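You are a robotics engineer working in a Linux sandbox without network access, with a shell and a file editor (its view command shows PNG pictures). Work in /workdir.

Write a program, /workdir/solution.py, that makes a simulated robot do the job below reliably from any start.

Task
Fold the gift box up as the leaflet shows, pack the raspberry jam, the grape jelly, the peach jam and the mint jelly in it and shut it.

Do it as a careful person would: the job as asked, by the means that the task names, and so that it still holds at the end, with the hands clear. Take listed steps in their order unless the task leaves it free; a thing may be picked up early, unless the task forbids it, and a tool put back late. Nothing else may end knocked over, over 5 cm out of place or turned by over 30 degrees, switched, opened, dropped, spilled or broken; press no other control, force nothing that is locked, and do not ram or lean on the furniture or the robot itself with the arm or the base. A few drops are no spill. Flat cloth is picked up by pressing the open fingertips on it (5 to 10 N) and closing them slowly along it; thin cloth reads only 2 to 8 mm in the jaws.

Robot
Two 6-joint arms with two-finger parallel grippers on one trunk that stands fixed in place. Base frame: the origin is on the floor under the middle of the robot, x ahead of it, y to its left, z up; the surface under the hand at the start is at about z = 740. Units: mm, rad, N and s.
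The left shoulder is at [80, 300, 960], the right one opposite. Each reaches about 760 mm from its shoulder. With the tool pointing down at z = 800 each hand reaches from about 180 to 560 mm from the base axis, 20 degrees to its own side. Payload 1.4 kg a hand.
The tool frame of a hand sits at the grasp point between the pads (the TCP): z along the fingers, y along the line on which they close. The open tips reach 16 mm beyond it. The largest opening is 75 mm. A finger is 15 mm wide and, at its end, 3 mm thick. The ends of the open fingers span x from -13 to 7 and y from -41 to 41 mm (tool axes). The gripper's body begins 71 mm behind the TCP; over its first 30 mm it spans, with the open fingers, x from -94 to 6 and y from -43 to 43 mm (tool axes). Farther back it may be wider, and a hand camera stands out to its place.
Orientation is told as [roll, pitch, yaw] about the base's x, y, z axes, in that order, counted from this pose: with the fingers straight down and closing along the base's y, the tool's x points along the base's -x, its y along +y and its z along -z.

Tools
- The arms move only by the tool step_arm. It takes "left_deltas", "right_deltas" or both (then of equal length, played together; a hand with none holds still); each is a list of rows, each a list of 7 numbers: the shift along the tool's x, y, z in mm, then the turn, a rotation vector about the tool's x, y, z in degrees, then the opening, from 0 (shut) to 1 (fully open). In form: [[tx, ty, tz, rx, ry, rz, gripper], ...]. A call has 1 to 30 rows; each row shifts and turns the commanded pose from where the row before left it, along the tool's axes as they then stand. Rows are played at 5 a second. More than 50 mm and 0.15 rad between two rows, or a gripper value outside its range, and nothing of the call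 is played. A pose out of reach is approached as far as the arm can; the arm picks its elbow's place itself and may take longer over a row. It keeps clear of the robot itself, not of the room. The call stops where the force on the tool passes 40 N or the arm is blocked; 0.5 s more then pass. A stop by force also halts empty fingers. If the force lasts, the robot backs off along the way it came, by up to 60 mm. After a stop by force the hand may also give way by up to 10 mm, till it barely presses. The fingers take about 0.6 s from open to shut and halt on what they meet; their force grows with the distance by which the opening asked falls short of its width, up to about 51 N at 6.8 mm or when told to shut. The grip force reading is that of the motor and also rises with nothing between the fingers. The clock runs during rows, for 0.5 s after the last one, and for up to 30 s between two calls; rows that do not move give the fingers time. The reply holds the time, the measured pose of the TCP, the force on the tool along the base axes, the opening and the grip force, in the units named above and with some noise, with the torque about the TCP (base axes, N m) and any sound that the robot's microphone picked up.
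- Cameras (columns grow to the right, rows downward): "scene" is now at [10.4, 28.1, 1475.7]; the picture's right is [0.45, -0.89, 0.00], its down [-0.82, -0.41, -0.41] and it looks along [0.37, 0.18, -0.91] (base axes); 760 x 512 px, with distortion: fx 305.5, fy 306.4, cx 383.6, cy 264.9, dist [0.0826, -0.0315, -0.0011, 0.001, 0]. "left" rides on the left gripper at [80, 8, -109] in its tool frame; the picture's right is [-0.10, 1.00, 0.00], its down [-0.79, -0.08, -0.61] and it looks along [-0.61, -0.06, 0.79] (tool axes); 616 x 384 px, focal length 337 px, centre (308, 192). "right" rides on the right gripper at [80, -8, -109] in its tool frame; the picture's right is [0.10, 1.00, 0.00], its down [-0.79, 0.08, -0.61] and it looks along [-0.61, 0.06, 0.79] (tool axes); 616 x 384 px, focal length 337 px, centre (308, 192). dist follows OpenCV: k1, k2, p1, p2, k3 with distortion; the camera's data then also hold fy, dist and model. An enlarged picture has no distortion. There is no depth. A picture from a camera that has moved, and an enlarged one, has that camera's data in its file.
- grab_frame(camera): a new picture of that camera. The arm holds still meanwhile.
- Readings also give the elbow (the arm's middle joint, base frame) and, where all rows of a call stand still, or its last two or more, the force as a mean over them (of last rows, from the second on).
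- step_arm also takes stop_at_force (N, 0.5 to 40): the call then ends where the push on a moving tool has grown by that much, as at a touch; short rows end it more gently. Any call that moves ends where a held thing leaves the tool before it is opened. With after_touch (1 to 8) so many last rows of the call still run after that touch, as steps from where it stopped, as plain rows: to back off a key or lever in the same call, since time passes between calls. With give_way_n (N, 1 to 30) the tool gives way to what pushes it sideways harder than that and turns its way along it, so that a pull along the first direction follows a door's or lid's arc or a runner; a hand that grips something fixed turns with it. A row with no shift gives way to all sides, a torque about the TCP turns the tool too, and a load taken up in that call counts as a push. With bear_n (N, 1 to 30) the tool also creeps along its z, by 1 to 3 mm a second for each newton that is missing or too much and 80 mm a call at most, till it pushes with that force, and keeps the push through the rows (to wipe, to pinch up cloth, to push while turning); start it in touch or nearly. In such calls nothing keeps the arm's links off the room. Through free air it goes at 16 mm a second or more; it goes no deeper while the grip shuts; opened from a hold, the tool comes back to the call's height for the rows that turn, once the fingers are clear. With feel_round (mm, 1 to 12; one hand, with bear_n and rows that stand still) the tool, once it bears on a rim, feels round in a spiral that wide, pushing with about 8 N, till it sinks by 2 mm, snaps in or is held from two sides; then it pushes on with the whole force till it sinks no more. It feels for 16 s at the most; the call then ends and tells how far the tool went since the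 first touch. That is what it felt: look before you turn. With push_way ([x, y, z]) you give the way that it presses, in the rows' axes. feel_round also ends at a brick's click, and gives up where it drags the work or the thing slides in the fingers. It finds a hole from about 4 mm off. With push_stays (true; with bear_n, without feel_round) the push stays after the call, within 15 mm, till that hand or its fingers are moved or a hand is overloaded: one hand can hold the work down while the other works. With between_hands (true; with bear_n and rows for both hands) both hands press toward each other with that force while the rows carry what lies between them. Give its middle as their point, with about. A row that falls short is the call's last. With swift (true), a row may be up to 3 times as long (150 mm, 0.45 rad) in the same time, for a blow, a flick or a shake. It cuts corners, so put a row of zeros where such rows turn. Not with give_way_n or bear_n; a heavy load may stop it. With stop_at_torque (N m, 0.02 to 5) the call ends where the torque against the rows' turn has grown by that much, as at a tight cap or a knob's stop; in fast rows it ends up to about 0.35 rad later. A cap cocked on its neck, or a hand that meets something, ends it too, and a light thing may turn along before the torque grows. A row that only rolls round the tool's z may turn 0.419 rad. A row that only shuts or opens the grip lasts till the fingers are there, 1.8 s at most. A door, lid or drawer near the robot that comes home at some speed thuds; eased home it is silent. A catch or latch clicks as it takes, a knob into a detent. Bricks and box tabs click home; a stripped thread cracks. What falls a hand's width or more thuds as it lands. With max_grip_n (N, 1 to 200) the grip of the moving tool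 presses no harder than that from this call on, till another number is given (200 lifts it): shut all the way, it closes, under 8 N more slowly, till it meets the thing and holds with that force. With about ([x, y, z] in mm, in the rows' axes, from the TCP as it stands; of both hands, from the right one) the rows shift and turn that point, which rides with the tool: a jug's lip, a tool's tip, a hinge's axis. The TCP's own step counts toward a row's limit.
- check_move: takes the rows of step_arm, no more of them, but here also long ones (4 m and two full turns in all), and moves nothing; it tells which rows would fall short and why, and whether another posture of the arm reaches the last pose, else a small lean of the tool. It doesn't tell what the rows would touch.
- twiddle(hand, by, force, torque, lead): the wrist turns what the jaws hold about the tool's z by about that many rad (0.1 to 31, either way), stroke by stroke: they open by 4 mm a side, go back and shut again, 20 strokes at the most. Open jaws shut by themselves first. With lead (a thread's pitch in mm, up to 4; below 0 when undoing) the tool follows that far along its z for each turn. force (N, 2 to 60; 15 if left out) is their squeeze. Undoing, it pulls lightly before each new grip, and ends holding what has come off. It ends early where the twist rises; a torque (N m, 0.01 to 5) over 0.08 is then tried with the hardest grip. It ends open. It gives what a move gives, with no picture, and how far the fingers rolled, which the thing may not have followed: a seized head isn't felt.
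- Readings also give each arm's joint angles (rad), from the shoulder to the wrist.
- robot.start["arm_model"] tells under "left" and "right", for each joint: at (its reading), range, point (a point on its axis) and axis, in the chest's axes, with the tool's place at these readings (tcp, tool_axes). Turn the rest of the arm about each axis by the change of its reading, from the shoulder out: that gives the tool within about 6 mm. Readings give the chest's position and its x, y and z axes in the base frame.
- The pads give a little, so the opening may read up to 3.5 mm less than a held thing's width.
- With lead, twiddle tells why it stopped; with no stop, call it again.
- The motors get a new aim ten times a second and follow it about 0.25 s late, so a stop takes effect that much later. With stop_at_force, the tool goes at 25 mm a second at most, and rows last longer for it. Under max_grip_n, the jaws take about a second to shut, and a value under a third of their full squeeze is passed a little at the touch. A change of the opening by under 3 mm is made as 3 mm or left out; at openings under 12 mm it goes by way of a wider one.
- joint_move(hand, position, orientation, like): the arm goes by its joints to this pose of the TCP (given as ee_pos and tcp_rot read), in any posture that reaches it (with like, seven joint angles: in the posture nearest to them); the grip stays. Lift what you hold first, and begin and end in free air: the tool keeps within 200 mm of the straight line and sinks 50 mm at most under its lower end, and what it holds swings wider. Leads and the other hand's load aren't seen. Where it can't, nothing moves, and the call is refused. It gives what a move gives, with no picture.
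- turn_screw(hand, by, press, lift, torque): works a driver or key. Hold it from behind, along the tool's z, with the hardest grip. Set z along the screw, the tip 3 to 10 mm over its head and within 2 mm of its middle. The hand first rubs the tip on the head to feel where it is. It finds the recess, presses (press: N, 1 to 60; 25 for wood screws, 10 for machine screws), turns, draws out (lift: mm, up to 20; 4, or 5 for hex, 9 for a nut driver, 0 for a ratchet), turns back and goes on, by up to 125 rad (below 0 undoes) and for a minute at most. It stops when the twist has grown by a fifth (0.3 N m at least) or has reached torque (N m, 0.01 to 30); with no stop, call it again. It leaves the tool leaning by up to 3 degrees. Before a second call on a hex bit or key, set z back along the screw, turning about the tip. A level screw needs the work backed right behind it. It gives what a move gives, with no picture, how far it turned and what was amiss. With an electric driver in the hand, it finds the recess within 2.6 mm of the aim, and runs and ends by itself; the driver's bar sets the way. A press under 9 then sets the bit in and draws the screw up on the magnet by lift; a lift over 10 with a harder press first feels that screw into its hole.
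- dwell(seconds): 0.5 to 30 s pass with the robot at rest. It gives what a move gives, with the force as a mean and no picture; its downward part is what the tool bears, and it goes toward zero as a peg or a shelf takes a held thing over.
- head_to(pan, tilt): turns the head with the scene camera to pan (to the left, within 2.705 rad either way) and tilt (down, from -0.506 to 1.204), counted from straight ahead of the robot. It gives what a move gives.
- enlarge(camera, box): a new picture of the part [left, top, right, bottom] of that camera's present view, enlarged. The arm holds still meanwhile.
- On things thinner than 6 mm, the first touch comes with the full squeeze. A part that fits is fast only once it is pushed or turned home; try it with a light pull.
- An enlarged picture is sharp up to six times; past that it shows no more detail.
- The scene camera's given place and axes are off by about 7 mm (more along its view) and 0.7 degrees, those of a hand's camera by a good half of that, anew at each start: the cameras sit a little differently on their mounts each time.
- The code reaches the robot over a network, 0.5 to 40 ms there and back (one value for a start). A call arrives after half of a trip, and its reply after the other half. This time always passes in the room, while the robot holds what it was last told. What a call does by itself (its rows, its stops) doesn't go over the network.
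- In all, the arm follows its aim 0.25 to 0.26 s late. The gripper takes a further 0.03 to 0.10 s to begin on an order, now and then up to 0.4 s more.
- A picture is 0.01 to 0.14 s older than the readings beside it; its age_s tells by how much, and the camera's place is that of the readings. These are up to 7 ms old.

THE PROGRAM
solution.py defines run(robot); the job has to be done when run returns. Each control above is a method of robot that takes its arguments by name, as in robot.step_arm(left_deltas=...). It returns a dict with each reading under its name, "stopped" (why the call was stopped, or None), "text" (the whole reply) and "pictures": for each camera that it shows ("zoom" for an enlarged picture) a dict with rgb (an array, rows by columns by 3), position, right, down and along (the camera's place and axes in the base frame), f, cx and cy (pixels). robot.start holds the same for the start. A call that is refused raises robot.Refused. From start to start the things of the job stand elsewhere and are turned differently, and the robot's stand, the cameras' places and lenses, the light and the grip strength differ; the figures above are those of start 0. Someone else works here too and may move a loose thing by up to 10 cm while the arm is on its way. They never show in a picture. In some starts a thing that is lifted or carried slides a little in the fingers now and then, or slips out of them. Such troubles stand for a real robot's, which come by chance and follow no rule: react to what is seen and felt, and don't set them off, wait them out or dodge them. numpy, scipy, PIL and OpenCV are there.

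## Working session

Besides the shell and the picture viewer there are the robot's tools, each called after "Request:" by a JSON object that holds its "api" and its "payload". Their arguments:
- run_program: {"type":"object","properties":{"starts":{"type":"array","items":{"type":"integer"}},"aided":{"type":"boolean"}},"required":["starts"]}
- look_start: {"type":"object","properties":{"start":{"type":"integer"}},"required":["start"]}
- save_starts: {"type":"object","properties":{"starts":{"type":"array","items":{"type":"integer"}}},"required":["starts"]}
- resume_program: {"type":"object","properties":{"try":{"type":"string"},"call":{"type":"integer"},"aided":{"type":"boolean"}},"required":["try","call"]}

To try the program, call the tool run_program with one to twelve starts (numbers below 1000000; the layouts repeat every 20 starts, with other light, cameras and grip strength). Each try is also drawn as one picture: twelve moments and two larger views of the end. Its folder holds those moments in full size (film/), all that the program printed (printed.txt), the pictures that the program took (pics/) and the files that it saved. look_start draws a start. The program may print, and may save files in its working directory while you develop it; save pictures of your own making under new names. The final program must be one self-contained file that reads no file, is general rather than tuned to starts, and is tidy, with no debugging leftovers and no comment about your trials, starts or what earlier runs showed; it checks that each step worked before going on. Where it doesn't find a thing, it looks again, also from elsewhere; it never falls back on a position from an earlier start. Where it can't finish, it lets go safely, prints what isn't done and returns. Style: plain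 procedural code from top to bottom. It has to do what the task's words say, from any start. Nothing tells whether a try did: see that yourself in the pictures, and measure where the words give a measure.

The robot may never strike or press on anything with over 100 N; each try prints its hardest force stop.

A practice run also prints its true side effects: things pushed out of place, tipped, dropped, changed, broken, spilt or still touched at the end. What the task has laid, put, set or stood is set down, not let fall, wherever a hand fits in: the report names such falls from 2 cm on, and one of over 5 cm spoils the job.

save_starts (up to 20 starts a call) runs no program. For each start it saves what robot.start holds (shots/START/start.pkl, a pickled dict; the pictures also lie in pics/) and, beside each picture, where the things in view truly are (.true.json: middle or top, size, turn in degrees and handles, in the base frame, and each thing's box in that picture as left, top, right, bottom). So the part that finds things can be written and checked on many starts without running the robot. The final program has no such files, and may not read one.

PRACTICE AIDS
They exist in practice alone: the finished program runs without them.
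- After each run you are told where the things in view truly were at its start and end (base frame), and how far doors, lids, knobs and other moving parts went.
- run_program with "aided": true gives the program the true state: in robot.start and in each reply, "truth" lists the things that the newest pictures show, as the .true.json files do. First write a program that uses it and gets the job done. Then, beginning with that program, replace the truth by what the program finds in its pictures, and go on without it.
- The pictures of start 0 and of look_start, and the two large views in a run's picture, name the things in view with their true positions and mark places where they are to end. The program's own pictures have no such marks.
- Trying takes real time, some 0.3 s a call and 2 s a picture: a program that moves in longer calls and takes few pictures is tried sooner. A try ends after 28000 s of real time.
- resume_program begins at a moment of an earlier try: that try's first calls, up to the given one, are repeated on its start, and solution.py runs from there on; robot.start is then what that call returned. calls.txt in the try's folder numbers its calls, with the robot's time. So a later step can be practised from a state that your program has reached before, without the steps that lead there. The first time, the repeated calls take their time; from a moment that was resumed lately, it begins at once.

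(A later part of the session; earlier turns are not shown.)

```bash
cd /workdir; ls; ls dev runs; cat b.sh l.sh; cat dev/a_core.py
```

```text
b.sh
dev
l.sh
pics
runs
shots
solution.py
start0
dev:
a_core.py
b_vision.py
calfit.py
calmodel.py
d_dev.py
geo.py
lib0.py
mont.py
rect.py
rect2.py
x.py
x_cal.py
x_hand.py

runs:
001_start0
003_start2
004_start2
004_start4
005_start2
006_start2
007_start2
008_start2
009_start2
010_start2
cd /workdir; cat dev/a_core.py dev/b_vision.py $(ls dev/c_*.py 2>/dev/null) dev/d_dev.py dev/${1:-x}.py > solution.py; python3 -c "import ast;ast.parse(open('solution.py').read())"; date
cd /workdir; d=$(ls -d runs/* | tail -1); date +%T; echo $d; cut -c1-${1:-230} $d/log.txt; tail -n 5 $d/printed.txt; tail -1 $d/calls.txt
"""Fold a roll-end gift box, pack four jars in it and shut it.

Frames: "room" is the base frame as the cameras see it; "box" has its origin on the table under the
middle of the box's floor, x toward the lid, y to the left and z up. Lengths are mm, angles degrees
unless they are joint angles or rotation vectors.
"""
from types import SimpleNamespace

import cv2
import numpy as np
from scipy.ndimage import map_coordinates
from scipy.optimize import least_squares
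from scipy.spatial import cKDTree
from scipy.spatial.transform import Rotation

HANDS = ("left", "right")
SIDE = {"left": 1, "right": -1}
JOINTS = [0, 1, 3, 4, 5, 6]
TABLE = 740.0
DOWN = np.diag([-1.0, 1.0, -1.0])
FULL_GAP = 75.0
TIP_Z = 16.0

S = SimpleNamespace()


class Trouble(Exception):
    """A step could not be done."""


# ---------------------------------------------------------------- geometry

def turn(vector):
    vector = np.asarray(vector, float)
    angle = np.linalg.norm(vector)
    if angle < 1e-12:
        return np.eye(3)
    x, y, z = vector / angle
    cross = np.array([[0, -z, y], [z, 0, -x], [-y, x, 0]])
    return np.eye(3) + np.sin(angle) * cross + (1 - np.cos(angle)) * (cross @ cross)


def rotvec(matrix):
    return Rotation.from_matrix(matrix).as_rotvec()


def rot_x(degrees):
    return turn([np.radians(degrees), 0, 0])


def rot_y(degrees):
    return turn([0, np.radians(degrees), 0])


def rot_z(degrees):
    return turn([0, 0, np.radians(degrees)])


def pose(axes=np.eye(3), place=(0, 0, 0)):
    matrix = np.eye(4)
    matrix[:3, :3] = axes
    matrix[:3, 3] = place
    return matrix


def inverse(frame):
    return pose(frame[:3, :3].T, -frame[:3, :3].T @ frame[:3, 3])


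def carry(frame, points):
    return np.asarray(points, float) @ frame[:3, :3].T + frame[:3, 3]


def unit(vector):
    vector = np.asarray(vector, float)
    return vector / np.linalg.norm(vector, axis=-1, keepdims=True)


def nearest_rotation(matrix):
    u, _, v = np.linalg.svd(matrix)
    return u @ v


def flat_pose(x, y, yaw):
    return pose(rot_z(yaw), [x, y, TABLE])


def yaw_of(frame):
    return np.degrees(np.arctan2(frame[1, 0], frame[0, 0]))


def between(first, second, share):
    axes = first[:3, :3] @ turn(share * rotvec(first[:3, :3].T @ second[:3, :3]))
    return pose(axes, first[:3, 3] + share * (second[:3, 3] - first[:3, 3]))


def apart(first, second):
    """Distance (mm) and turn (degrees) between two poses."""
    return (np.linalg.norm(second[:3, 3] - first[:3, 3]),
            np.degrees(np.linalg.norm(rotvec(first[:3, :3].T @ second[:3, :3]))))


# ---------------------------------------------------------------- arm model

# What an arm's calibration holds: joint offsets, sag per N m, shift and lean of its foot, and the
# turn and shift of its camera on the mount. First the usual value, then the usual spread.
OFFSET, SAG, FOOT, LEAN, EYE_TURN, EYE_SHIFT = (slice(0, 6), slice(6, 12), slice(12, 15), slice(15, 18),
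                                                slice(18, 21), slice(21, 24))
USUAL = np.r_[np.zeros(6), 0, 0.04, 0.12, 0.45, 0.45, 0.3, np.zeros(12)]
SPREAD = np.r_[[3.0] * 6, 0.01, 0.05, 0.1, 0.15, 0.15, 0.15, [12.0] * 3, 0.4, 0.6, 0.4, [0.4] * 3, [4.0] * 3]
STIFFNESS = np.array([250.0, 300.0, 300.0, 14.0, 14.0, 10.0])


def load_arm(start, hand):
    model = start["arm_model"][hand]
    chest = np.round(start["chest position"])
    return SimpleNamespace(
        zero=np.array(model["at"])[JOINTS], limits=np.array(model["range"])[JOINTS],
        points=np.array(model["point"])[JOINTS] + chest, axes=unit(np.array(model["axis"])[JOINTS]),
        tool=pose(nearest_rotation(np.array(model["tool_axes"]).T), np.array(model["tcp"]) + chest),
        fit=USUAL.copy(), eye=None, views=[], tips=None, aim=None, sent=None, joints=None, grip=1.0)


def chain(arm, joints):
    """The tool's pose and each joint's point and axis by the maker's model."""
    axes, place, points, directions = np.eye(3), np.zeros(3), [], []
    for point, axis, angle in zip(arm.points, arm.axes, joints - arm.zero):
        points.append(axes @ point + place)
        directions.append(axes @ axis)
        step = turn(axis * angle)
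        place = place + axes @ (point - step @ point)
        axes = axes @ step
    return pose(axes, place) @ arm.tool, np.array(points), np.array(directions)


def weight_torques(arm, joints):
    tool, points, axes = chain(arm, joints)
    middles = np.array([points[0], (points[1] + points[2]) / 2, (points[2] + points[3]) / 2, points[4], points[5],
                        carry(tool, [-35, 0, -90])])
    weights = np.array([0, 1.3, 1.0, 0.45, 0.4, 0.7]) * 9.81e-3
    arms = (weights[None, :, None] * (middles[None] - points[:, None]) * np.triu(np.ones((6, 6)))[..., None]).sum(1)
    return axes[:, 1] * arms[:, 0] - axes[:, 0] * arms[:, 1]


def foot_pose(arm, fit):
    return pose(turn(np.radians(fit[LEAN])), arm.points[0] + fit[FOOT]) @ pose(place=-arm.points[0])


def joint_error(fit, torques):
    return np.radians(fit[OFFSET] + fit[SAG] * torques)


def true_pose(arm, joints, fit=None, torques=None):
    """Where the tool really is at these joint readings."""
    fit = arm.fit if fit is None else fit
    torques = weight_torques(arm, joints) if torques is None else torques
    return foot_pose(arm, fit) @ chain(arm, joints + joint_error(fit, torques))[0]


def solve(arm, target, joints, limits):
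    """Joint angles that put the maker's model at the target, and what is left of the way there."""
    scale = np.array([1, 1, 1, 150, 150, 150.0])
    joints = joints.copy()
    for _ in range(40):
        tool, points, axes = chain(arm, joints)
        miss = np.r_[target[:3, 3] - tool[:3, 3], rotvec(target[:3, :3] @ tool[:3, :3].T)] * scale
        if np.linalg.norm(miss) < 0.03:
            break
        jacobian = np.vstack([np.cross(axes, tool[:3, 3] - points).T, axes.T]) * scale[:, None]
        step = np.linalg.solve(jacobian.T @ jacobian + 4 * np.eye(6), jacobian.T @ miss)
        joints = np.clip(joints + step * min(1, 0.4 / np.abs(step).max()), limits[:, 0], limits[:, 1])
    return joints, np.linalg.norm(miss)


def joints_for(arm, target, near=None):
    """Joint readings at which the tool really is at the target, and by how much it misses."""
    near = arm.joints if near is None else near
    error = joint_error(arm.fit, weight_torques(arm, near))
    limits = arm.limits + error[:, None] + [0.02, -0.02]
    joints, miss = solve(arm, inverse(foot_pose(arm, arm.fit)) @ target, near + error, limits)
    return joints - joint_error(arm.fit, weight_torques(arm, joints - error)), miss


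def read_pose(hand):
    axes = Rotation.from_euler("xyz", S.reply[hand + "_tcp_rot"]).as_matrix() @ DOWN
    return pose(axes, S.reply[hand + "_ee_pos"])


def read_joints(hand):
    arm = S.arms[hand]
    return solve(arm, read_pose(hand), np.array(S.reply[hand + "_joint angles"])[JOINTS], arm.limits + [-1, 1])[0]


def load_torques(arm, joints, force, torque=(0, 0, 0), point=(0, 0, 0)):
    """Joint torques (N m) from a force at a point of the tool and a torque, both along the room's axes."""
    tool, points, axes = chain(arm, joints)
    return np.cross(axes, carry(tool, point) - points) @ force / 1000 + axes @ torque


def tool_now(hand, loaded=False):
    arm, joints = S.arms[hand], read_joints(hand)
    torques = weight_torques(arm, joints)
    if loaded:
        torques = torques + load_torques(arm, joints, S.reply[hand + "_force"], S.reply[hand + "_wrist_torque"])
    return true_pose(arm, joints, torques=torques)


def pushing(hand, target, force, point=(0, 0, TIP_Z)):
    """The pose to ask for so that the tool, held at the target by what it touches, pushes with that force (box axes)."""
    arm = S.arms[hand]
    joints, _ = joints_for(arm, target)
    torques = load_torques(arm, joints, S.box[:3, :3] @ force, point=point)
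    return true_pose(arm, joints + torques * (1 / STIFFNESS + np.radians(arm.fit[SAG])))


def gap_now(hand):
    return S.reply[hand + "_finger_gap"]


def take_stock(hand):
    """Start the commands afresh from where the hand stands."""
    arm = S.arms[hand]
    arm.joints, arm.sent, arm.aim = read_joints(hand), read_pose(hand), tool_now(hand)


# ---------------------------------------------------------------- motion

def play(paths, **options):
    """Play paths {hand: [(pose, opening), ...]}, one entry a row. Returns why it stopped, or None."""
    length = max(len(path) for path in paths.values())
    for first in range(0, length, 30):
        rows = {}
        for hand, path in paths.items():
            arm = S.arms[hand]
            rows[hand + "_deltas"] = []
            for index in range(first, min(first + 30, length)):
                arm.aim, arm.grip = path[min(index, len(path) - 1)]
                arm.joints, _ = joints_for(arm, arm.aim)
                step = inverse(arm.sent) @ chain(arm, arm.joints)[0]
                shift, spin = step[:3, 3], rotvec(step[:3, :3])
                share = min(1, 49.5 / (np.linalg.norm(shift) + 1e-9), 0.149 / (np.linalg.norm(spin) + 1e-9))
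                arm.sent = arm.sent @ pose(turn(share * spin), share * shift)
                row = [*(share * shift), *np.degrees(share * spin), arm.grip]
                rows[hand + "_deltas"].append([round(float(value), 4) for value in row])
        S.reply = S.robot.step_arm(**rows, **options)
        S.heard += S.reply["text"]
        if S.reply["stopped"]:
            for hand in paths:
                take_stock(hand)
            return S.reply["stopped"]
    return None


def line(hand, stations, pace=25.0, spin=7.0):
    """Rows along straight lines through stations: poses, or (pose, opening), or (pose, opening, pace)."""
    arm = S.arms[hand]
    here, grip, rows = arm.aim, arm.grip, []
    for station in stations:
        station = station if isinstance(station, tuple) else (station,)
        target, opening, speed = station + (None, grip, pace)[len(station):]
        distance, angle = apart(here, target)
        count = int(np.ceil(max(distance / speed, angle / spin, abs(opening - grip) * 3, 1)))
        rows += [(between(here, target, (k + 1) / count), opening) for k in range(count)]
        here, grip = target, opening
    return rows


def swing(hand, target, opening=None):
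    """Rows that take the hand through free air, turning as its joints allow and never sinking on the way."""
    arm = S.arms[hand]
    opening = arm.grip if opening is None else opening
    end, _ = joints_for(arm, target, arm.zero * [0, 1, 1, 1, 1, 0])
    fine = []
    for share in np.linspace(0, 1, 13):
        frame = true_pose(arm, arm.joints + share * (end - arm.joints))
        fine.append((pose(frame[:3, :3], arm.aim[:3, 3] + share * (target[:3, 3] - arm.aim[:3, 3]))))
    lengths = np.r_[0, np.cumsum([max(np.divide(apart(a, b), (42, 7.5))) for a, b in zip(fine, fine[1:])])]
    marks = np.interp(np.linspace(0, lengths[-1], int(lengths[-1]) + 2)[1:], lengths + np.arange(13) * 1e-9, np.arange(13))
    rows = [(between(fine[min(int(m), 11)], fine[min(int(m), 11) + 1], m - min(int(m), 11)), opening) for m in marks]
    return rows[:-1] + [(target, opening)]


def go(hand, *stations, pace=25.0, **options):
    return play({hand: line(hand, stations, pace)}, **options)


def fly(hand, target, opening=None):
    return play({hand: swing(hand, target, opening)})


def begin(robot):
    S.robot, S.reply, S.heard = robot, robot.start, ""
    S.arms = {hand: load_arm(robot.start, hand) for hand in HANDS}
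    for hand in HANDS:
        take_stock(hand)
```

```bash
cd /workdir; cat dev/b_vision.py; cat dev/d_dev.py; cat dev/x.py
```

```text
# ---------------------------------------------------------------- cameras

# The left half of the flat blank's outline, from the thumb notch round to the tuck flap.
HALF_OUTLINE = [
    (-95.8, 0), (-96.6, 4), (-98.8, 7.4), (-102.2, 9.7), (-106.2, 10.5), (-106.2, 121.3), (-104.5, 121.3),
    (-104, 132.5), (-88.8, 157.5), (-48.8, 157.5), (-45, 154), (-43.3, 154), (-43.3, 189.5), (-39.5, 189.5),
    (-36.3, 258.3), (-9, 258.3), (-8, 261.3), (8, 261.3), (9, 258.3), (36.3, 258.3), (39.5, 189.5), (43.3, 189.5),
    (43.3, 154), (45, 154), (48.8, 157.5), (88.8, 157.5), (104, 132.5), (104.5, 121.3), (109, 121.3), (112.5, 131),
    (120, 143.5), (131, 156), (142.5, 168.5), (160.5, 168.5), (180, 113.3), (186.5, 113.3), (186.5, 108), (224, 108),
    (234, 105.5), (241, 99), (244.5, 90), (245, 84)]
OUTLINE = np.array(HALF_OUTLINE + [(x, -y) for x, y in HALF_OUTLINE[:0:-1]], float)
CARD = 3.0
TIP_CORNERS = np.array([[6.2, 39.0, TIP_Z], [6.2, -39.0, TIP_Z]])


def along_outline(corners, step):
    """Points spread along a clockwise outline, and the outward direction at each."""
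    points, normals = [], []
    for a, b in zip(corners, np.roll(corners, -1, 0)):
        count = max(1, int(np.linalg.norm(b - a) / step))
        direction = unit(b - a)
        points += [a + (k + 0.5) / count * (b - a) for k in range(count)]
        normals += [[-direction[1], direction[0]]] * count
    return np.array(points), np.array(normals)


def told_pose(picture):
    return pose(nearest_rotation(np.array([picture["right"], picture["down"], picture["along"]]).T), picture["position"])


def project(picture, camera, points):
    """Pixel coordinates (a pixel's middle is at a half) of points, for a camera at that pose."""
    local = carry(inverse(camera), points)
    depth = np.maximum(local[..., 2], 1.0)
    x, y = local[..., 0] / depth, local[..., 1] / depth
    if picture.get("dist") is not None:
        k1, k2, p1, p2, k3 = picture["dist"]
        r = np.minimum(x * x + y * y, 2.6)
        gain = 1 + r * (k1 + r * (k2 + r * k3))
        x, y = x * gain + 2 * p1 * x * y + p2 * (r + 2 * x * x), y * gain + p1 * (r + 2 * y * y) + 2 * p2 * x * y
    return np.stack([picture["cx"] + picture["f"] * x, picture["cy"] + picture.get("fy", picture["f"]) * y], -1)


def on_level(picture, camera, pixels, height):
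    """Where the rays through pixels of an undistorted picture meet a level plane."""
    pixels = np.asarray(pixels, float)
    rays = np.concatenate([(pixels - [picture["cx"], picture["cy"]]) / picture["f"], np.ones_like(pixels[..., :1])], -1)
    rays = rays @ camera[:3, :3].T
    return camera[:3, 3] + rays * (height - camera[2, 3]) / np.minimum(rays[..., 2:], -1e-3)


def sample(image, pixels, outside=0.0):
    return map_coordinates(image, [pixels[..., 1] - 0.5, pixels[..., 0] - 0.5], order=1, cval=outside)


def redness(picture):
    """Positive on card, negative on the green table, near zero on the robot and the walls."""
    rgb = picture["rgb"].astype(np.float32)
    return cv2.GaussianBlur((rgb[..., 0] - rgb[..., 1]) / (rgb.mean(2) + 10), (0, 0), 0.8)


def hand_eye(arm, fit=None):
    fit = arm.fit if fit is None else fit
    return arm.eye @ pose(turn(np.radians(fit[EYE_TURN])), fit[EYE_SHIFT])


def hand_picture(hand):
    """A new picture of a hand's camera, with the camera's true pose under "at"."""
    S.reply = {**S.reply, **S.robot.grab_frame(camera=hand)}
    picture, arm = dict(S.reply["pictures"][hand]), S.arms[hand]
    if arm.eye is None:
        arm.eye = inverse(read_pose(hand)) @ told_pose(picture)
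    picture["at"] = tool_now(hand) @ hand_eye(arm)
    return picture


def scene_picture(points=None):
    """A new picture of the head's camera, enlarged round the points if there are any."""
    if points is None:
        reply = S.robot.grab_frame(camera="scene")
        S.wide = picture = dict(reply["pictures"]["scene"])
    else:
        pixels = project(S.wide, S.wide["at"], points)
        size = np.array(S.wide["rgb"].shape[1::-1], float)
        half = min(max(np.ptp(pixels, axis=0) / size), 1) * size / 2
        middle = np.clip((pixels.min(0) + pixels.max(0)) / 2, half, size - half)
        reply = S.robot.enlarge(camera="scene", box=[int(v) for v in np.r_[middle - half, middle + half]])
        picture = dict(reply["pictures"]["zoom"])
    S.reply = {**S.reply, **reply}
    picture["at"] = told_pose(picture) @ S.scene_error
    return picture


def from_above(picture, image, xs, ys, height):
    """The image redrawn on a level grid: rows along xs, columns along ys."""
    grid = np.stack(np.meshgrid(xs, ys, [height], indexing="ij"), -1)[:, :, 0]
    pixels = (project(picture, picture["at"], grid) - 0.5).astype(np.float32)
    return cv2.remap(image, pixels[..., 0], pixels[..., 1], cv2.INTER_LINEAR)


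def spot_blank(picture):
    """Rough pose of the flat blank anywhere on the table, and how well it matches (0 to 1)."""
    cell = 4.0
    xs, ys = np.arange(-150, 950, cell), np.arange(-750, 750, cell)
    view = np.clip(from_above(picture, redness(picture), xs, ys, TABLE + CARD) / 0.15, -1, 1)
    best = (-1, None)
    for yaw in np.arange(-46, 47, 2.0):
        corners = OUTLINE @ rot_z(yaw)[:2, :2].T / cell + 75
        inside = cv2.fillPoly(np.zeros((151, 151), np.uint8), [np.int32(corners[:, ::-1] * 16)], 1, shift=4)
        kernel = np.ones((9, 9), np.uint8)
        model = 2.0 * inside - cv2.dilate(inside, kernel) - 0.8 * cv2.erode(inside, kernel)
        score = cv2.matchTemplate(view, model.astype(np.float32), cv2.TM_CCORR) / np.abs(model).sum()
        row, column = np.unravel_index(score.argmax(), score.shape)
        if score.max() > best[0]:
            best = (score.max(), flat_pose(xs[row + 75], ys[column + 75], yaw))
    return best[1], best[0]


def nudged(camera, change):
    """The camera turned about itself (300 units a radian) and shifted."""
    return pose(turn(change[:3] / 300) @ camera[:3, :3], camera[:3, 3] + change[3:])


def fit_camera(picture, camera):
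    """Pose of the camera in the flat blank's frame, from a guess. Also how sure it is, and the edge points seen."""
    points, normals = along_outline(OUTLINE, 2.0)
    red = redness(picture)
    rgb = picture["rgb"].astype(np.float32)
    near = np.ones((7, 7), np.uint8)
    border = (cv2.dilate(np.uint8((red > 0.08) & (rgb[..., 1] > 1.1 * rgb[..., 2])), near)
              & cv2.dilate(np.uint8(red < -0.08), near)
              & (np.uint8(red > 0) - cv2.erode(np.uint8(red > 0), np.ones((3, 3), np.uint8))))
    pixels = np.argwhere(border)[::4, ::-1] + 0.5
    if len(pixels) < 30:
        return camera, np.zeros((6, 6)), 0
    tree, change = cKDTree(points), np.zeros(6)

    def on_blank(change):
        return on_level(picture, nudged(camera, change), pixels, 2.0)[:, :2]

    for reach in (20, 20, 14, 10, 10, 7, 5, 4, 3, 2, 2, 1, 1):
        distance, index = tree.query(on_blank(change))
        close = distance < 3 * reach + 2
        change = least_squares(
            lambda c: np.r_[((on_blank(c) - points[index]) * normals[index]).sum(1)[close], 0.05 * c],
            change, loss="cauchy", f_scale=reach / 1.5, max_nfev=6).x
    for reach in (6, 5):
        camera = nudged(camera, change)
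        facing = ((camera[:2, 3] - points) * normals).sum(1) > 0
        edge = np.c_[points, np.where(facing, 0, CARD)]
        spots = project(picture, camera, edge)
        run = project(picture, camera, edge + np.c_[normals[:, 1], -normals[:, 0], np.zeros(len(edge))]) - spots
        across = unit(np.c_[run[:, 1], -run[:, 0]] + 1e-9)
        steps = np.arange(-reach, reach + 0.01, 0.25)
        probes = spots[:, None] + steps[:, None] * across[:, None]
        colour, profile = sample(red, probes), sample(rgb[..., 1] - rgb[..., 0], probes)
        seen = (colour[:, :4].mean(1) > 0.08) & (colour[:, -4:].mean(1) < -0.08)
        low, high = profile[:, :4].mean(1, keepdims=True), profile[:, -4:].mean(1, keepdims=True)
        found = spots + across * (reach + 0.125 - 0.25 * np.clip((profile - low) / (high - low + 1e-6), 0, 1).sum(1))[:, None]
        result = least_squares(
            lambda c: np.r_[((project(picture, nudged(camera, c), edge) - found) * across).sum(1)[seen], 0.02 * c],
            np.zeros(6), loss="cauchy", f_scale=0.5)
        change = result.x
    return nudged(camera, change), result.jac.T @ result.jac / 4, int((np.abs(result.fun[:-6]) < 1).sum())


def find_fingertips(picture, eye):
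    """Pixels of the open fingers' outer corners, or None where they don't stand out."""
    found = []
    for u, v in project(picture, eye, TIP_CORNERS):
        left, top = int(u - 35), int(v - 35)
        patch = picture["rgb"][top:top + 80, left:left + 70, 1].astype(np.float32)
        patch = cv2.GaussianBlur(cv2.resize(patch, None, fx=4, fy=4, interpolation=cv2.INTER_CUBIC), (0, 0), 1.5)
        _, labels = cv2.connectedComponents(np.uint8(patch < (np.percentile(patch[-60:], 15) + np.median(patch[:40])) / 2))
        rows, columns = np.nonzero(labels == np.bincount(labels[-1], minlength=2)[1:].argmax() + 1)
        if len(rows) < 1500 or rows.min() < 8:
            return None
        found.append([left + (columns[rows < rows.min() + 8].mean() + 0.5) / 4, top + rows.min() / 4])
    return np.array(found)


# ---------------------------------------------------------------- calibration

def refit_arm(arm):
    """Fit the arm's errors to the views that its camera has had of the blank and of its own fingertips."""
    def misses(fit):
        parts = [(fit - USUAL) / SPREAD]
        eye = hand_eye(arm, fit)
        for joints, torques, seen, weight in arm.views:
            camera = true_pose(arm, joints, fit, torques) @ eye
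            parts.append(weight @ np.r_[300 * rotvec(camera[:3, :3] @ seen[:3, :3].T), camera[:3, 3] - seen[:3, 3]])
        if arm.tips is not None:
            parts.append((project(arm.lens, eye, TIP_CORNERS) - arm.tips).ravel() / 0.5)
        return np.concatenate(parts)

    result = least_squares(misses, arm.fit, x_scale=SPREAD, loss="soft_l1", f_scale=2.0, max_nfev=12)
    arm.fit = result.x
    return np.linalg.norm(result.fun[24:24 + 6 * len(arm.views)].reshape(-1, 6), axis=1)


def view_blank(hand):
    """Add a view of the flat blank to the hand's calibration. Tells whether it was of use."""
    arm = S.arms[hand]
    picture = hand_picture(hand)
    camera, sureness, count = fit_camera(picture, inverse(S.box) @ picture["at"])
    tips = find_fingertips(picture, hand_eye(arm, USUAL))
    if tips is not None:
        arm.tip_views = getattr(arm, "tip_views", []) + [tips]
        arm.lens, arm.tips = picture, np.median(arm.tip_views, axis=0)
    if count < 120:
        return False
    to_room = np.kron(np.eye(2), S.box[:3, :3])
    doubt = to_room @ np.linalg.inv(sureness) @ to_room.T + np.diag([0.5, 0.5, 0.5, 0.6, 0.6, 0.6]) ** 2
    joints = read_joints(hand)
    arm.views.append((joints, weight_torques(arm, joints), S.box @ camera, np.linalg.cholesky(np.linalg.inv(doubt)).T))
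    misses = refit_arm(arm)
    arm.aim = true_pose(arm, arm.joints)
    log(hand, "view", count, "misses", misses, "tips", None if tips is None else tips.ravel())
    return True


def viewing_pose(hand, yaw, lean_x, lean_y, spot, height):
    """A pose at that height from which the hand's camera sees the spot of the box just above its fingertips."""
    side = SIDE[hand]
    axes = rot_x(side * lean_x) @ rot_y(lean_y) @ rot_z(side * yaw) @ DOWN
    ray, eye = axes @ unit([-0.45, 0, 0.89]), axes @ [80, 0, -109]
    target = carry(S.box, [spot[0], side * spot[1], 0])
    return pose(axes, target - ray * (height + eye[2]) / -ray[2] - eye)


VIEWS = [(0, 0, 0, (40, 90), 210), (-60, 0, 0, (40, 90), 160), (-100, -10, 0, (20, 130), 130),
         (-45, 15, -25, (20, 110), 130), (0, -40, 0, (0, 130), 130), (40, 0, 15, (40, 120), 130),
         (0, 0, -10, (60, 140), 110), (-80, -25, 15, (-30, 90), 130), (-20, 0, 0, (-20, -60), 150)]


def park_pose(hand):
    return pose(rot_z(-20 * SIDE[hand]) @ DOWN, [230, 450 * SIDE[hand], 960])


def park(*hands):
    play({hand: swing(hand, park_pose(hand), 1.0) for hand in hands})


def survey_blank():
    """Find the flat blank with the head's camera and trim that camera's pose by it."""
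    S.scene_error = np.eye(4)
    S.robot.head_to(pan=0.0, tilt=1.12)
    S.box, match = spot_blank(scene_picture())
    picture = scene_picture(carry(S.box, [[x, y, 0] for x in (-125, 265) for y in (-280, 280)]))
    camera, _, count = fit_camera(picture, inverse(S.box) @ picture["at"])
    seen = picture["at"] @ inverse(camera)
    S.box = flat_pose(seen[0, 3], seen[1, 3], yaw_of(seen))
    S.scene_error = inverse(picture["at"]) @ S.box @ camera
    S.wide["at"] = S.wide["at"] @ S.scene_error
    log("blank", S.box[:3, 3], yaw_of(S.box), match, count)


def calibrate(hand):
    arm = S.arms[hand]
    for view in VIEWS:
        target = viewing_pose(hand, *view)
        joints, miss = joints_for(arm, target, arm.zero * [0, 1, 1, 1, 1, 0])
        if miss < 1 and target[0, 3] > 190:
            fly(hand, target, 1.0)
            view_blank(hand)
        else:
            log("skip", view, target[:3, 3], miss)
    park(hand)


import pickle, time, os
np.set_printoptions(precision=1, suppress=True, linewidth=200)
LOG = []
def log(*a):
    s = "%6.1f " % S.reply["t"] + " ".join(("%.2f" % x if isinstance(x, float) else str(x)) for x in a)
    with open("log.txt", "a") as f: f.write(s + "\n")
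def save_state(name):
    d = {k: v for k, v in vars(S).items() if k not in ("robot",)}
    pickle.dump(d, open(name + ".pkl", "wb"))
    log("saved", name)
def load_state(robot, path):
    vars(S).update(pickle.load(open(path, "rb"))); S.robot = robot
def reuse(robot, path):
    """take an earlier calibration of the same start"""
    begin(robot); old = pickle.load(open("/workdir/runs/" + path + ".pkl", "rb"))
    for k in ("box", "scene_error", "wide"): setattr(S, k, old[k])
    for h in HANDS:
        for k in ("fit", "eye"): setattr(S.arms[h], k, getattr(old["arms"][h], k))
        take_stock(h)
    S.robot.head_to(pan=0.0, tilt=1.12)
def short(n):
    n = n.replace("gift box ", "")
    return "".join(w[0].upper() for w in n.split()) if n != "lid" else "LID"
def tr(tag=""):
    t = S.reply.get("truth", [])
    b = [x for x in t if x["name"] == "gift box"]
    log(tag, "TRUTH", (b[0]["centre"], b[0]["yaw"], b[0]["tilt"]) if b else "", " ".join("%s=%.0f" % (short(x["name"]), x["now"]) for x in sorted(t, key=lambda x: x["name"]) if "now" in x))
def st(h, tag="", point=(0, 0, 16)):
    B = inverse(S.box); now = carry(B @ tool_now(h, True), point); aim = carry(B @ S.arms[h].aim, point)
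    log(tag, h, "tip", now, "lag", aim - now, "F", S.box[:3, :3].T @ S.reply[h + "_force"], "gap", gap_now(h), S.reply["stopped"] or "", heard())
def heard():
    s = [l for l in S.heard.split("\n") if not l.startswith(("t:", "left_", "right_", "chest", "head", "left joints", "right joints"))]
    S.heard = ""
    return " | ".join(x[:150] for x in s if x.strip())
def snap(tag="", r=(170, 260), c=(40, 0)):
    scene_picture(carry(S.box, [[c[0] + x, c[1] + y, 30] for x in (-r[0], r[0]) for y in (-r[1], r[1])])); tr(tag)
def ax(yaw=0, lx=0, ly=0):
    """lx>0: tips point to +y ; ly>0: tips point to -x"""
    return rot_x(lx) @ rot_y(ly) @ rot_z(yaw) @ DOWN
def at(axes, where, point=(0, 0, TIP_Z)):
    return S.box @ pose(axes, np.asarray(where, float) - axes @ np.asarray(point, float))
def jl(h):
    arm = S.arms[h]; q = read_joints(h); tool, P, A = chain(arm, q)
    J = np.vstack([np.cross(A, tool[:3, 3] - P).T / 1000, A.T])
    tau = J.T @ np.r_[S.reply[h + "_force"], S.reply[h + "_wrist_torque"]]
    log(h, "dq(mrad)", (arm.joints - q) * 1000, "tau(cNm)", -tau * 100)
    return arm.joints - q, -tau

def cs(a): return np.cos(np.radians(a)), np.sin(np.radians(a))
def ang(*names):
    return " ".join("%s=%.1f" % (short(x["name"]), x["now"]) for x in S.reply.get("truth", []) if "now" in x and (short(x["name"]) in names or not names and abs(x["now"]) > 0.4))
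def sync_box():
    """box pose from the truth, carried into the calibrated frame"""
    t = {x["name"]: x for x in S.reply["truth"]}; t0 = {x["name"]: x for x in S.robot.start["truth"]}
def run(robot):
    reuse(robot, "006_start2/cal")
    R = ax(0, 0)
    play({"right": swing("right", at(R, (10, -20, 40)), 1), "left": swing("left", at(ax(0, -12), (20, 270, 40)), 0)})
    go("right", at(R, (10, -20, 8)), (at(R, (10, -20, -10)), 1, 4)); st("right")
    hand_picture("left")
    for name, L, g, pt, push in (("shut12", ax(0, -12), 0, (0, -3, 16), 14), ("pad15", ax(0, -15), 1, (0, 37.5, 16), 14), ("pad45", ax(0, -45), 1, (0, 37.5, 16), 8)):
        go("left", (at(L, (20, 264, 15), pt), g), (at(L, (20, 264, 4), pt), g), (at(L, (20, 264, -1), pt), g, 2)); st("left", name, pt)
        z0 = carry(inverse(S.box) @ tool_now("left", True), pt)[2]
        go("left", at(L, (20, 262, z0 + 0.3), pt)); st("left", "", pt)
        go("left", at(L, (20, 258 - push, z0 + 0.3), pt), pace=4); st("left", "push", pt)
        for z in (2, 4, 7, 12, 20):
            go("left", at(L, (20, 258 - push - z * z / 126, z0 + z), pt), pace=2); st("left", ang("LIW", "LWT", "LOW"), pt)
        hand_picture("left")
        go("left", at(L, (20, 275, 25), pt)); tr()
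    save_state("s")
```

View /workdir/start0/pics/000_scene.png

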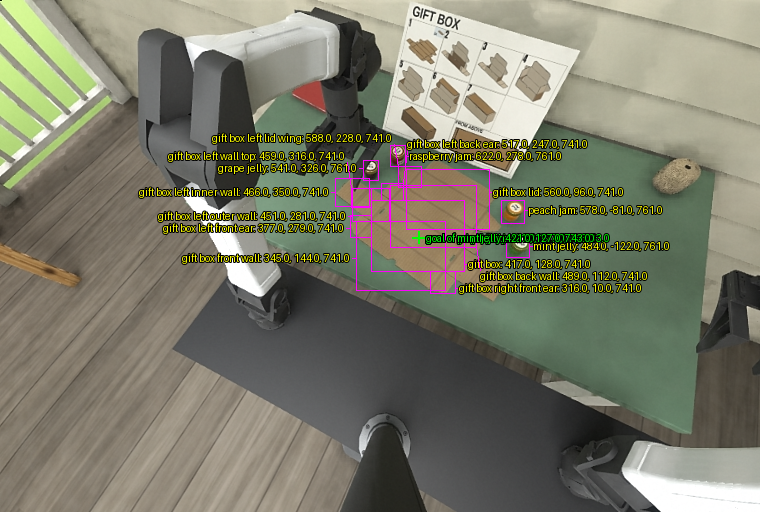

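```bash
cd /workdir; ls pics start0/pics runs/010_start2 runs/010_start2/pics runs/010_start2/film; cat runs/010_start2/log.txt | cut -c1-220; cat shots/2/pics/*scene*.true.json | head -c 5000
```

```text
pics:

runs/010_start2:
calls.txt
film
film.png
log.txt
pics
printed.txt
s.pkl
solution.py

runs/010_start2/film:
00_0s.png
01_7s.png
02_7s.png
03_12s.png
04_18s.png
05_18s.png
06_23s.png
07_23s.png
08_28s.png
09_33s.png
10_33s.png
11_36s.png

runs/010_start2/pics:
000_left.json
000_left.png
000_right.json
000_right.png
000_scene.json
000_scene.png
004_left.json
004_left.png
015_left.json
015_left.png
027_left.json
027_left.png
039_left.json
039_left.png

start0/pics:
000_left.json
000_left.png
000_right.json
000_right.png
000_scene.json
000_scene.png
   4.8  right tip [  9.7 -18.4   2. ] lag [  0.3  -1.6 -12. ] F [ 0.6  0.2 16.1] gap 74.80  
   6.5 shut12 left tip [ 19.5 265.1   1.2] lag [ 0.5 -1.1 -2.2] F [-1.3  0.7  4.1] gap 0.00  
   7.2  left tip [ 21.5 263.8   1.7] lag [-1.5 -1.8 -0.1] F [1.  0.8 0.5] gap 0.00  
   8.8 push left tip [ 19.8 257.6   1. ] lag [  0.2 -13.6   0.5] F [-0.3  6.   3.5] gap 0.00  
   9.5 LIW=-0.0 LWT=-0.0 LOW=0.0 left tip [ 20.7 257.5   1.1] lag [ -0.7 -13.6   2.2] F [0.4 5.1 1.5] gap 0.00  
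  10.4 LIW=0.0 LWT=0.0 LOW=0.5 left tip [ 20.5 257.7   2.3] lag [ -0.5 -13.8   2.9] F [ 0.4  5.4 -1. ] gap 0.00  
  11.3 LIW=0.4 LWT=0.5 LOW=0.9 left tip [ 20.6 257.7   4.4] lag [ -0.6 -14.1   3.8] F [ 0.8  4.7 -0.6] gap 0.00  
  12.4 LIW=2.1 LWT=2.4 LOW=1.7 left tip [ 18.9 257.1  10.4] lag [  1.1 -14.3   2.8] F [-1.1  4.1  0.1] gap 0.00  
  14.0 LIW=5.2 LWT=5.4 LOW=1.9 left tip [ 19.9 255.7  17.7] lag [  0.1 -14.8   3.5] F [-0.3  4.1 -0.4] gap 0.00  
  14.9  TRUTH ([384.0, -2.0, 741.0], -88.0, 0) BW=0 FW=0 LBE=0 LIW=1 LOW=0 LWT=0 LID=-0 RBE=0 RFE=0 ROW=0
  16.8 pad15 left tip [ 21.3 264.9   0.9] lag [-1.3 -0.9 -1.9] F [0.8 0.6 0.5] gap 74.80  
  17.6  left tip [ 20.3 263.2   1.9] lag [-0.3 -1.2 -0.7] F [-0.4 -0.6  0.2] gap 74.80  
  19.1 push left tip [ 20.5 258.4   1. ] lag [ -0.5 -14.4   0.2] F [1.  4.3 2.4] gap 75.00  
  19.8 LIW=0.3 LWT=0.3 LOW=0.1 left tip [ 20.1 258.4   1.1] lag [ -0.1 -14.4   1.8] F [ 0.2  4.5 -0.1] gap 75.00  
  20.7 LIW=0.3 LWT=0.3 LOW=0.5 left tip [ 19.7 258.1   2.2] lag [  0.3 -14.2   2.8] F [-0.2  4.5 -0.1] gap 75.00  
  21.7 LIW=0.3 LWT=0.5 LOW=2.2 left tip [ 21.6 257.9   6.5] lag [ -1.6 -14.3   1.5] F [ 1.9  4.2 -1.1] gap 75.00  
  22.8 LIW=1.9 LWT=2.2 LOW=2.7 left tip [ 20.8 257.8  11.6] lag [ -0.8 -14.9   1.4] F [ 0.7  4.2 -0.2] gap 75.00  
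  24.3 LIW=5.3 LWT=5.6 LOW=2.9 left tip [ 21.2 256.5  19.5] lag [ -1.2 -15.6   1.4] F [ 1.5  5.  -0.6] gap 75.00  
  25.2  TRUTH ([384.0, -2.0, 741.0], -88.0, 0) BW=0 FW=0 LBE=0 LIW=1 LOW=-0 LWT=0 LID=-0 RBE=0 RFE=0 ROW=0
  27.6 pad45 left tip [ 20.7 264.5   2.1] lag [-0.7 -0.5 -3.1] F [0.2 1.6 2.6] gap 74.60  
  28.3  left tip [ 18.9 262.5   2.5] lag [ 1.1 -0.5 -0.2] F [-0.9 -0.3 -0.1] gap 74.80  
  29.6 push left tip [ 21.4 258.5   1.8] lag [-1.4 -8.5  0.6] F [1.  7.9 6.8] gap 74.80  
  30.4 LIW=0.5 LWT=0.4 LOW=0.0 left tip [ 20.3 258.7   1.8] lag [-0.3 -8.7  2.3] F [-0.6  6.2  3.8] gap 74.80  
  31.3 LIW=0.5 LWT=0.4 LOW=0.0 left tip [ 21.2 259.1   1.7] lag [-1.2 -9.3  4.4] F [1.1 6.7 1.6] gap 75.00  
  32.2 LIW=0.5 LWT=0.4 LOW=0.4 left tip [ 20.1 258.9   3.1] lag [-0.1 -9.3  6. ] F [-0.9  4.1 -0.8] gap 75.00  
  33.3 LIW=1.1 LWT=1.3 LOW=1.9 left tip [ 19.7 258.8   8.4] lag [  0.3 -10.    5.7] F [-1.3  3.6 -0.5] gap 75.00  
  34.8 LIW=0.7 LWT=0.6 LOW=0.0 left tip [ 21.4 250.6  19.8] lag [-1.4 -3.7  2.3] F [-0.3  0.4 -0.5] gap 74.80  
  35.8  TRUTH ([384.0, -2.0, 741.0], -88.0, 0) BW=0 FW=0 LBE=0 LIW=1 LOW=0 LWT=1 LID=-0 RBE=0 RFE=0 ROW=0
  35.8 saved s
{"time_s": 0.0, "things": [{"name": "gift box", "centre": [384.0, -2.0, 741.0], "size": [246.0, 83.0, 3.0], "yaw": -88.0, "tilt": 0, "foot_top_z": [740.0, 743.0], "box": [318, 289, 441, 331]}, {"name": "raspberry jam", "centre": [479.0, 220.0, 761.0], "size": [43.0, 43.0, 42.0], "yaw": -178.0, "tilt": 0, "foot_top_z": [740.0, 782.0], "box": [262, 253, 286, 279]}, {"name": "gift box inside", "top": [388.0, -2.0, 743.0], "size": [202.0, 56.0], "yaw": -88.0}, {"name": "grape jelly", "centre": [597.0, 288.0, 761.0], "size": [43.0, 43.0, 42.0], "yaw": 22.0, "tilt": 0, "foot_top_z": [740.0, 782.0]}, {"name": "peach jam", "centre":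 [460.0, -335.0, 761.0], "size": [43.0, 43.0, 42.0], "yaw": -1.0, "tilt": 0, "foot_top_z": [740.0, 782.0], "box": [523, 257, 549, 284]}, {"name": "mint jelly", "centre": [593.0, -352.0, 761.0], "size": [43.0, 43.0, 42.0], "yaw": -43.0, "tilt": 0, "foot_top_z": [740.0, 782.0], "box": [521, 208, 543, 233]}, {"name": "gift box left outer wall", "centre": [379.0, 154.0, 741.0], "moves": "turns", "axis": [1.0, 0.03, 0.0], "pivot": [380.0, 121.0, 741.0], "now": -0.0, "shut_open": [90.0, 0.0], "box": [285, 293, 320, 333]}, {"name": "gift box left wall top", "centre": [378.0, 190.0, 741.0], "moves": "turns", "axis": [1.0, 0.03, 0.0], "pivot": [378.0, 186.0, 741.0], "now": -0.0, "shut_open": [90.0, 0.0], "box": [281, 295, 288, 331]}, {"name": "gift box left front ear", "centre": [308.0, 133.0, 741.0], "handles": [[311.0, 145.0, 741.0]], "moves": "turns", "axis": [1.0, 0.03, 0.0], "pivot": [306.0, 116.0, 741.0], "now": -0.0, "shut_open": [90.0, 0.0], "box": [299, 332, 319, 362]}, {"name": "gift box left inner wall", "centre": [377.0, 224.0, 741.0], "handles": [[377.0, 249.0, 741.0]], "moves": "turns", "axis": [1.0, 0.03, 0.0], "pivot": [378.0, 193.0, 741.0], "now": -0.0, "shut_open": [90.0, 0.0], "box": [250, 296, 285, 331]}, {"name": "gift box left back ear", "centre": [452.0, 138.0, 741.0], "handles": [[448.0, 149.0, 741.0]], "moves": "turns", "axis": [1.0, 0.03, 0.0], "pivot": [455.0, 120.0, 741.0], "now": 0.0, "shut_open": [90.0, 0.0], "box": [303, 268, 323, 293]}, {"name": "gift box right front ear", "centre": [316.0, -142.0, 741.0], "handles": [[319.0, -154.0, 741.0]], "moves": "turns", "axis": [-1.0, -0.03, 0.0], "pivot": [312.0, -124.0, 741.0], "now": -0.0, "shut_open": [90.0, 0.0], "box": [439, 326, 462, 356]}, {"name": "gift box left lid wing", "centre": [525.0, 137.0, 741.0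], "handles": [[535.0, 162.0, 741.0]], "moves": "turns", "axis": [1.0, 0.03, 0.0], "pivot": [525.0, 114.0, 741.0], "now": 0.0, "shut_open": [90.0, 0.0], "box": [307, 240, 327, 266]}, {"name": "gift box front wall", "centre": [310.0, -4.0, 741.0], "moves": "turns", "axis": [-0.03, 1.0, 0.0], "pivot": [342.0, -3.0, 741.0], "now": -0.0, "shut_open": [90.0, 0.0], "box": [318, 325, 444, 363]}, {"name": "gift box right outer wall", "centre": [388.0, -158.0, 741.0], "moves": "turns", "axis": [-1.0, -0.03, 0.0], "pivot": [387.0, -125.0, 741.0], "now": -0.0, "shut_open": [90.0, 0.0], "box": [436, 287, 474, 326]}, {"name": "gift box right wall top", "centre": [389.0, -194.0, 741.0], "moves": "turns", "axis": [-1.0, -0.03, 0.0], "pivot": [389.0, -190.0, 741.0], "now": -0.0, "shut_open": [90.0, 0.0], "box": [467, 289, 476, 323]}]}
```

```bash
cd /workdir; ls runs/001_start0/pics runs/003_start2/pics; cat dev/mont.py
```

```text
runs/001_start0/pics:
000_left.json
000_left.png
000_right.json
000_right.png
000_scene.json
000_scene.png
001_zoom.json
001_zoom.png
002_zoom.json
002_zoom.png
003_zoom.json
003_zoom.png
004_zoom.json
004_zoom.png
005_zoom.json
005_zoom.png
006_zoom.json
006_zoom.png

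runs/003_start2/pics:
000_left.json
000_left.png
000_right.json
000_right.png
000_scene.json
000_scene.png
015_zoom.json
015_zoom.png
018_zoom.json
018_zoom.png
020_zoom.json
020_zoom.png
021_right.json
021_right.png
import sys,glob
from PIL import Image,ImageDraw
def mont(files,cols=2,w=760,out='/tmp/a.png'):
    ims=[Image.open(f).convert('RGB') for f in files]; h=max(int(i.height*w/i.width) for i in ims)
    W=Image.new('RGB',(w*cols,h*((len(ims)+cols-1)//cols)))
    for i,x in enumerate(ims):
        x=x.resize((w,int(x.height*w/x.width)),Image.LANCZOS); ImageDraw.Draw(x).text((3,3),files[i].split('/')[-1],fill=(255,255,0)); W.paste(x,((i%cols)*w,(i//cols)*h))
    W.save(out)
if __name__=='__main__':
    mont(sys.argv[3:],int(sys.argv[1]),int(sys.argv[2]))
```

```bash
cd /workdir; python3 dev/mont.py 2 700 runs/001_start0/pics/00[1-6]_zoom.png
```

```text
(no output)
```

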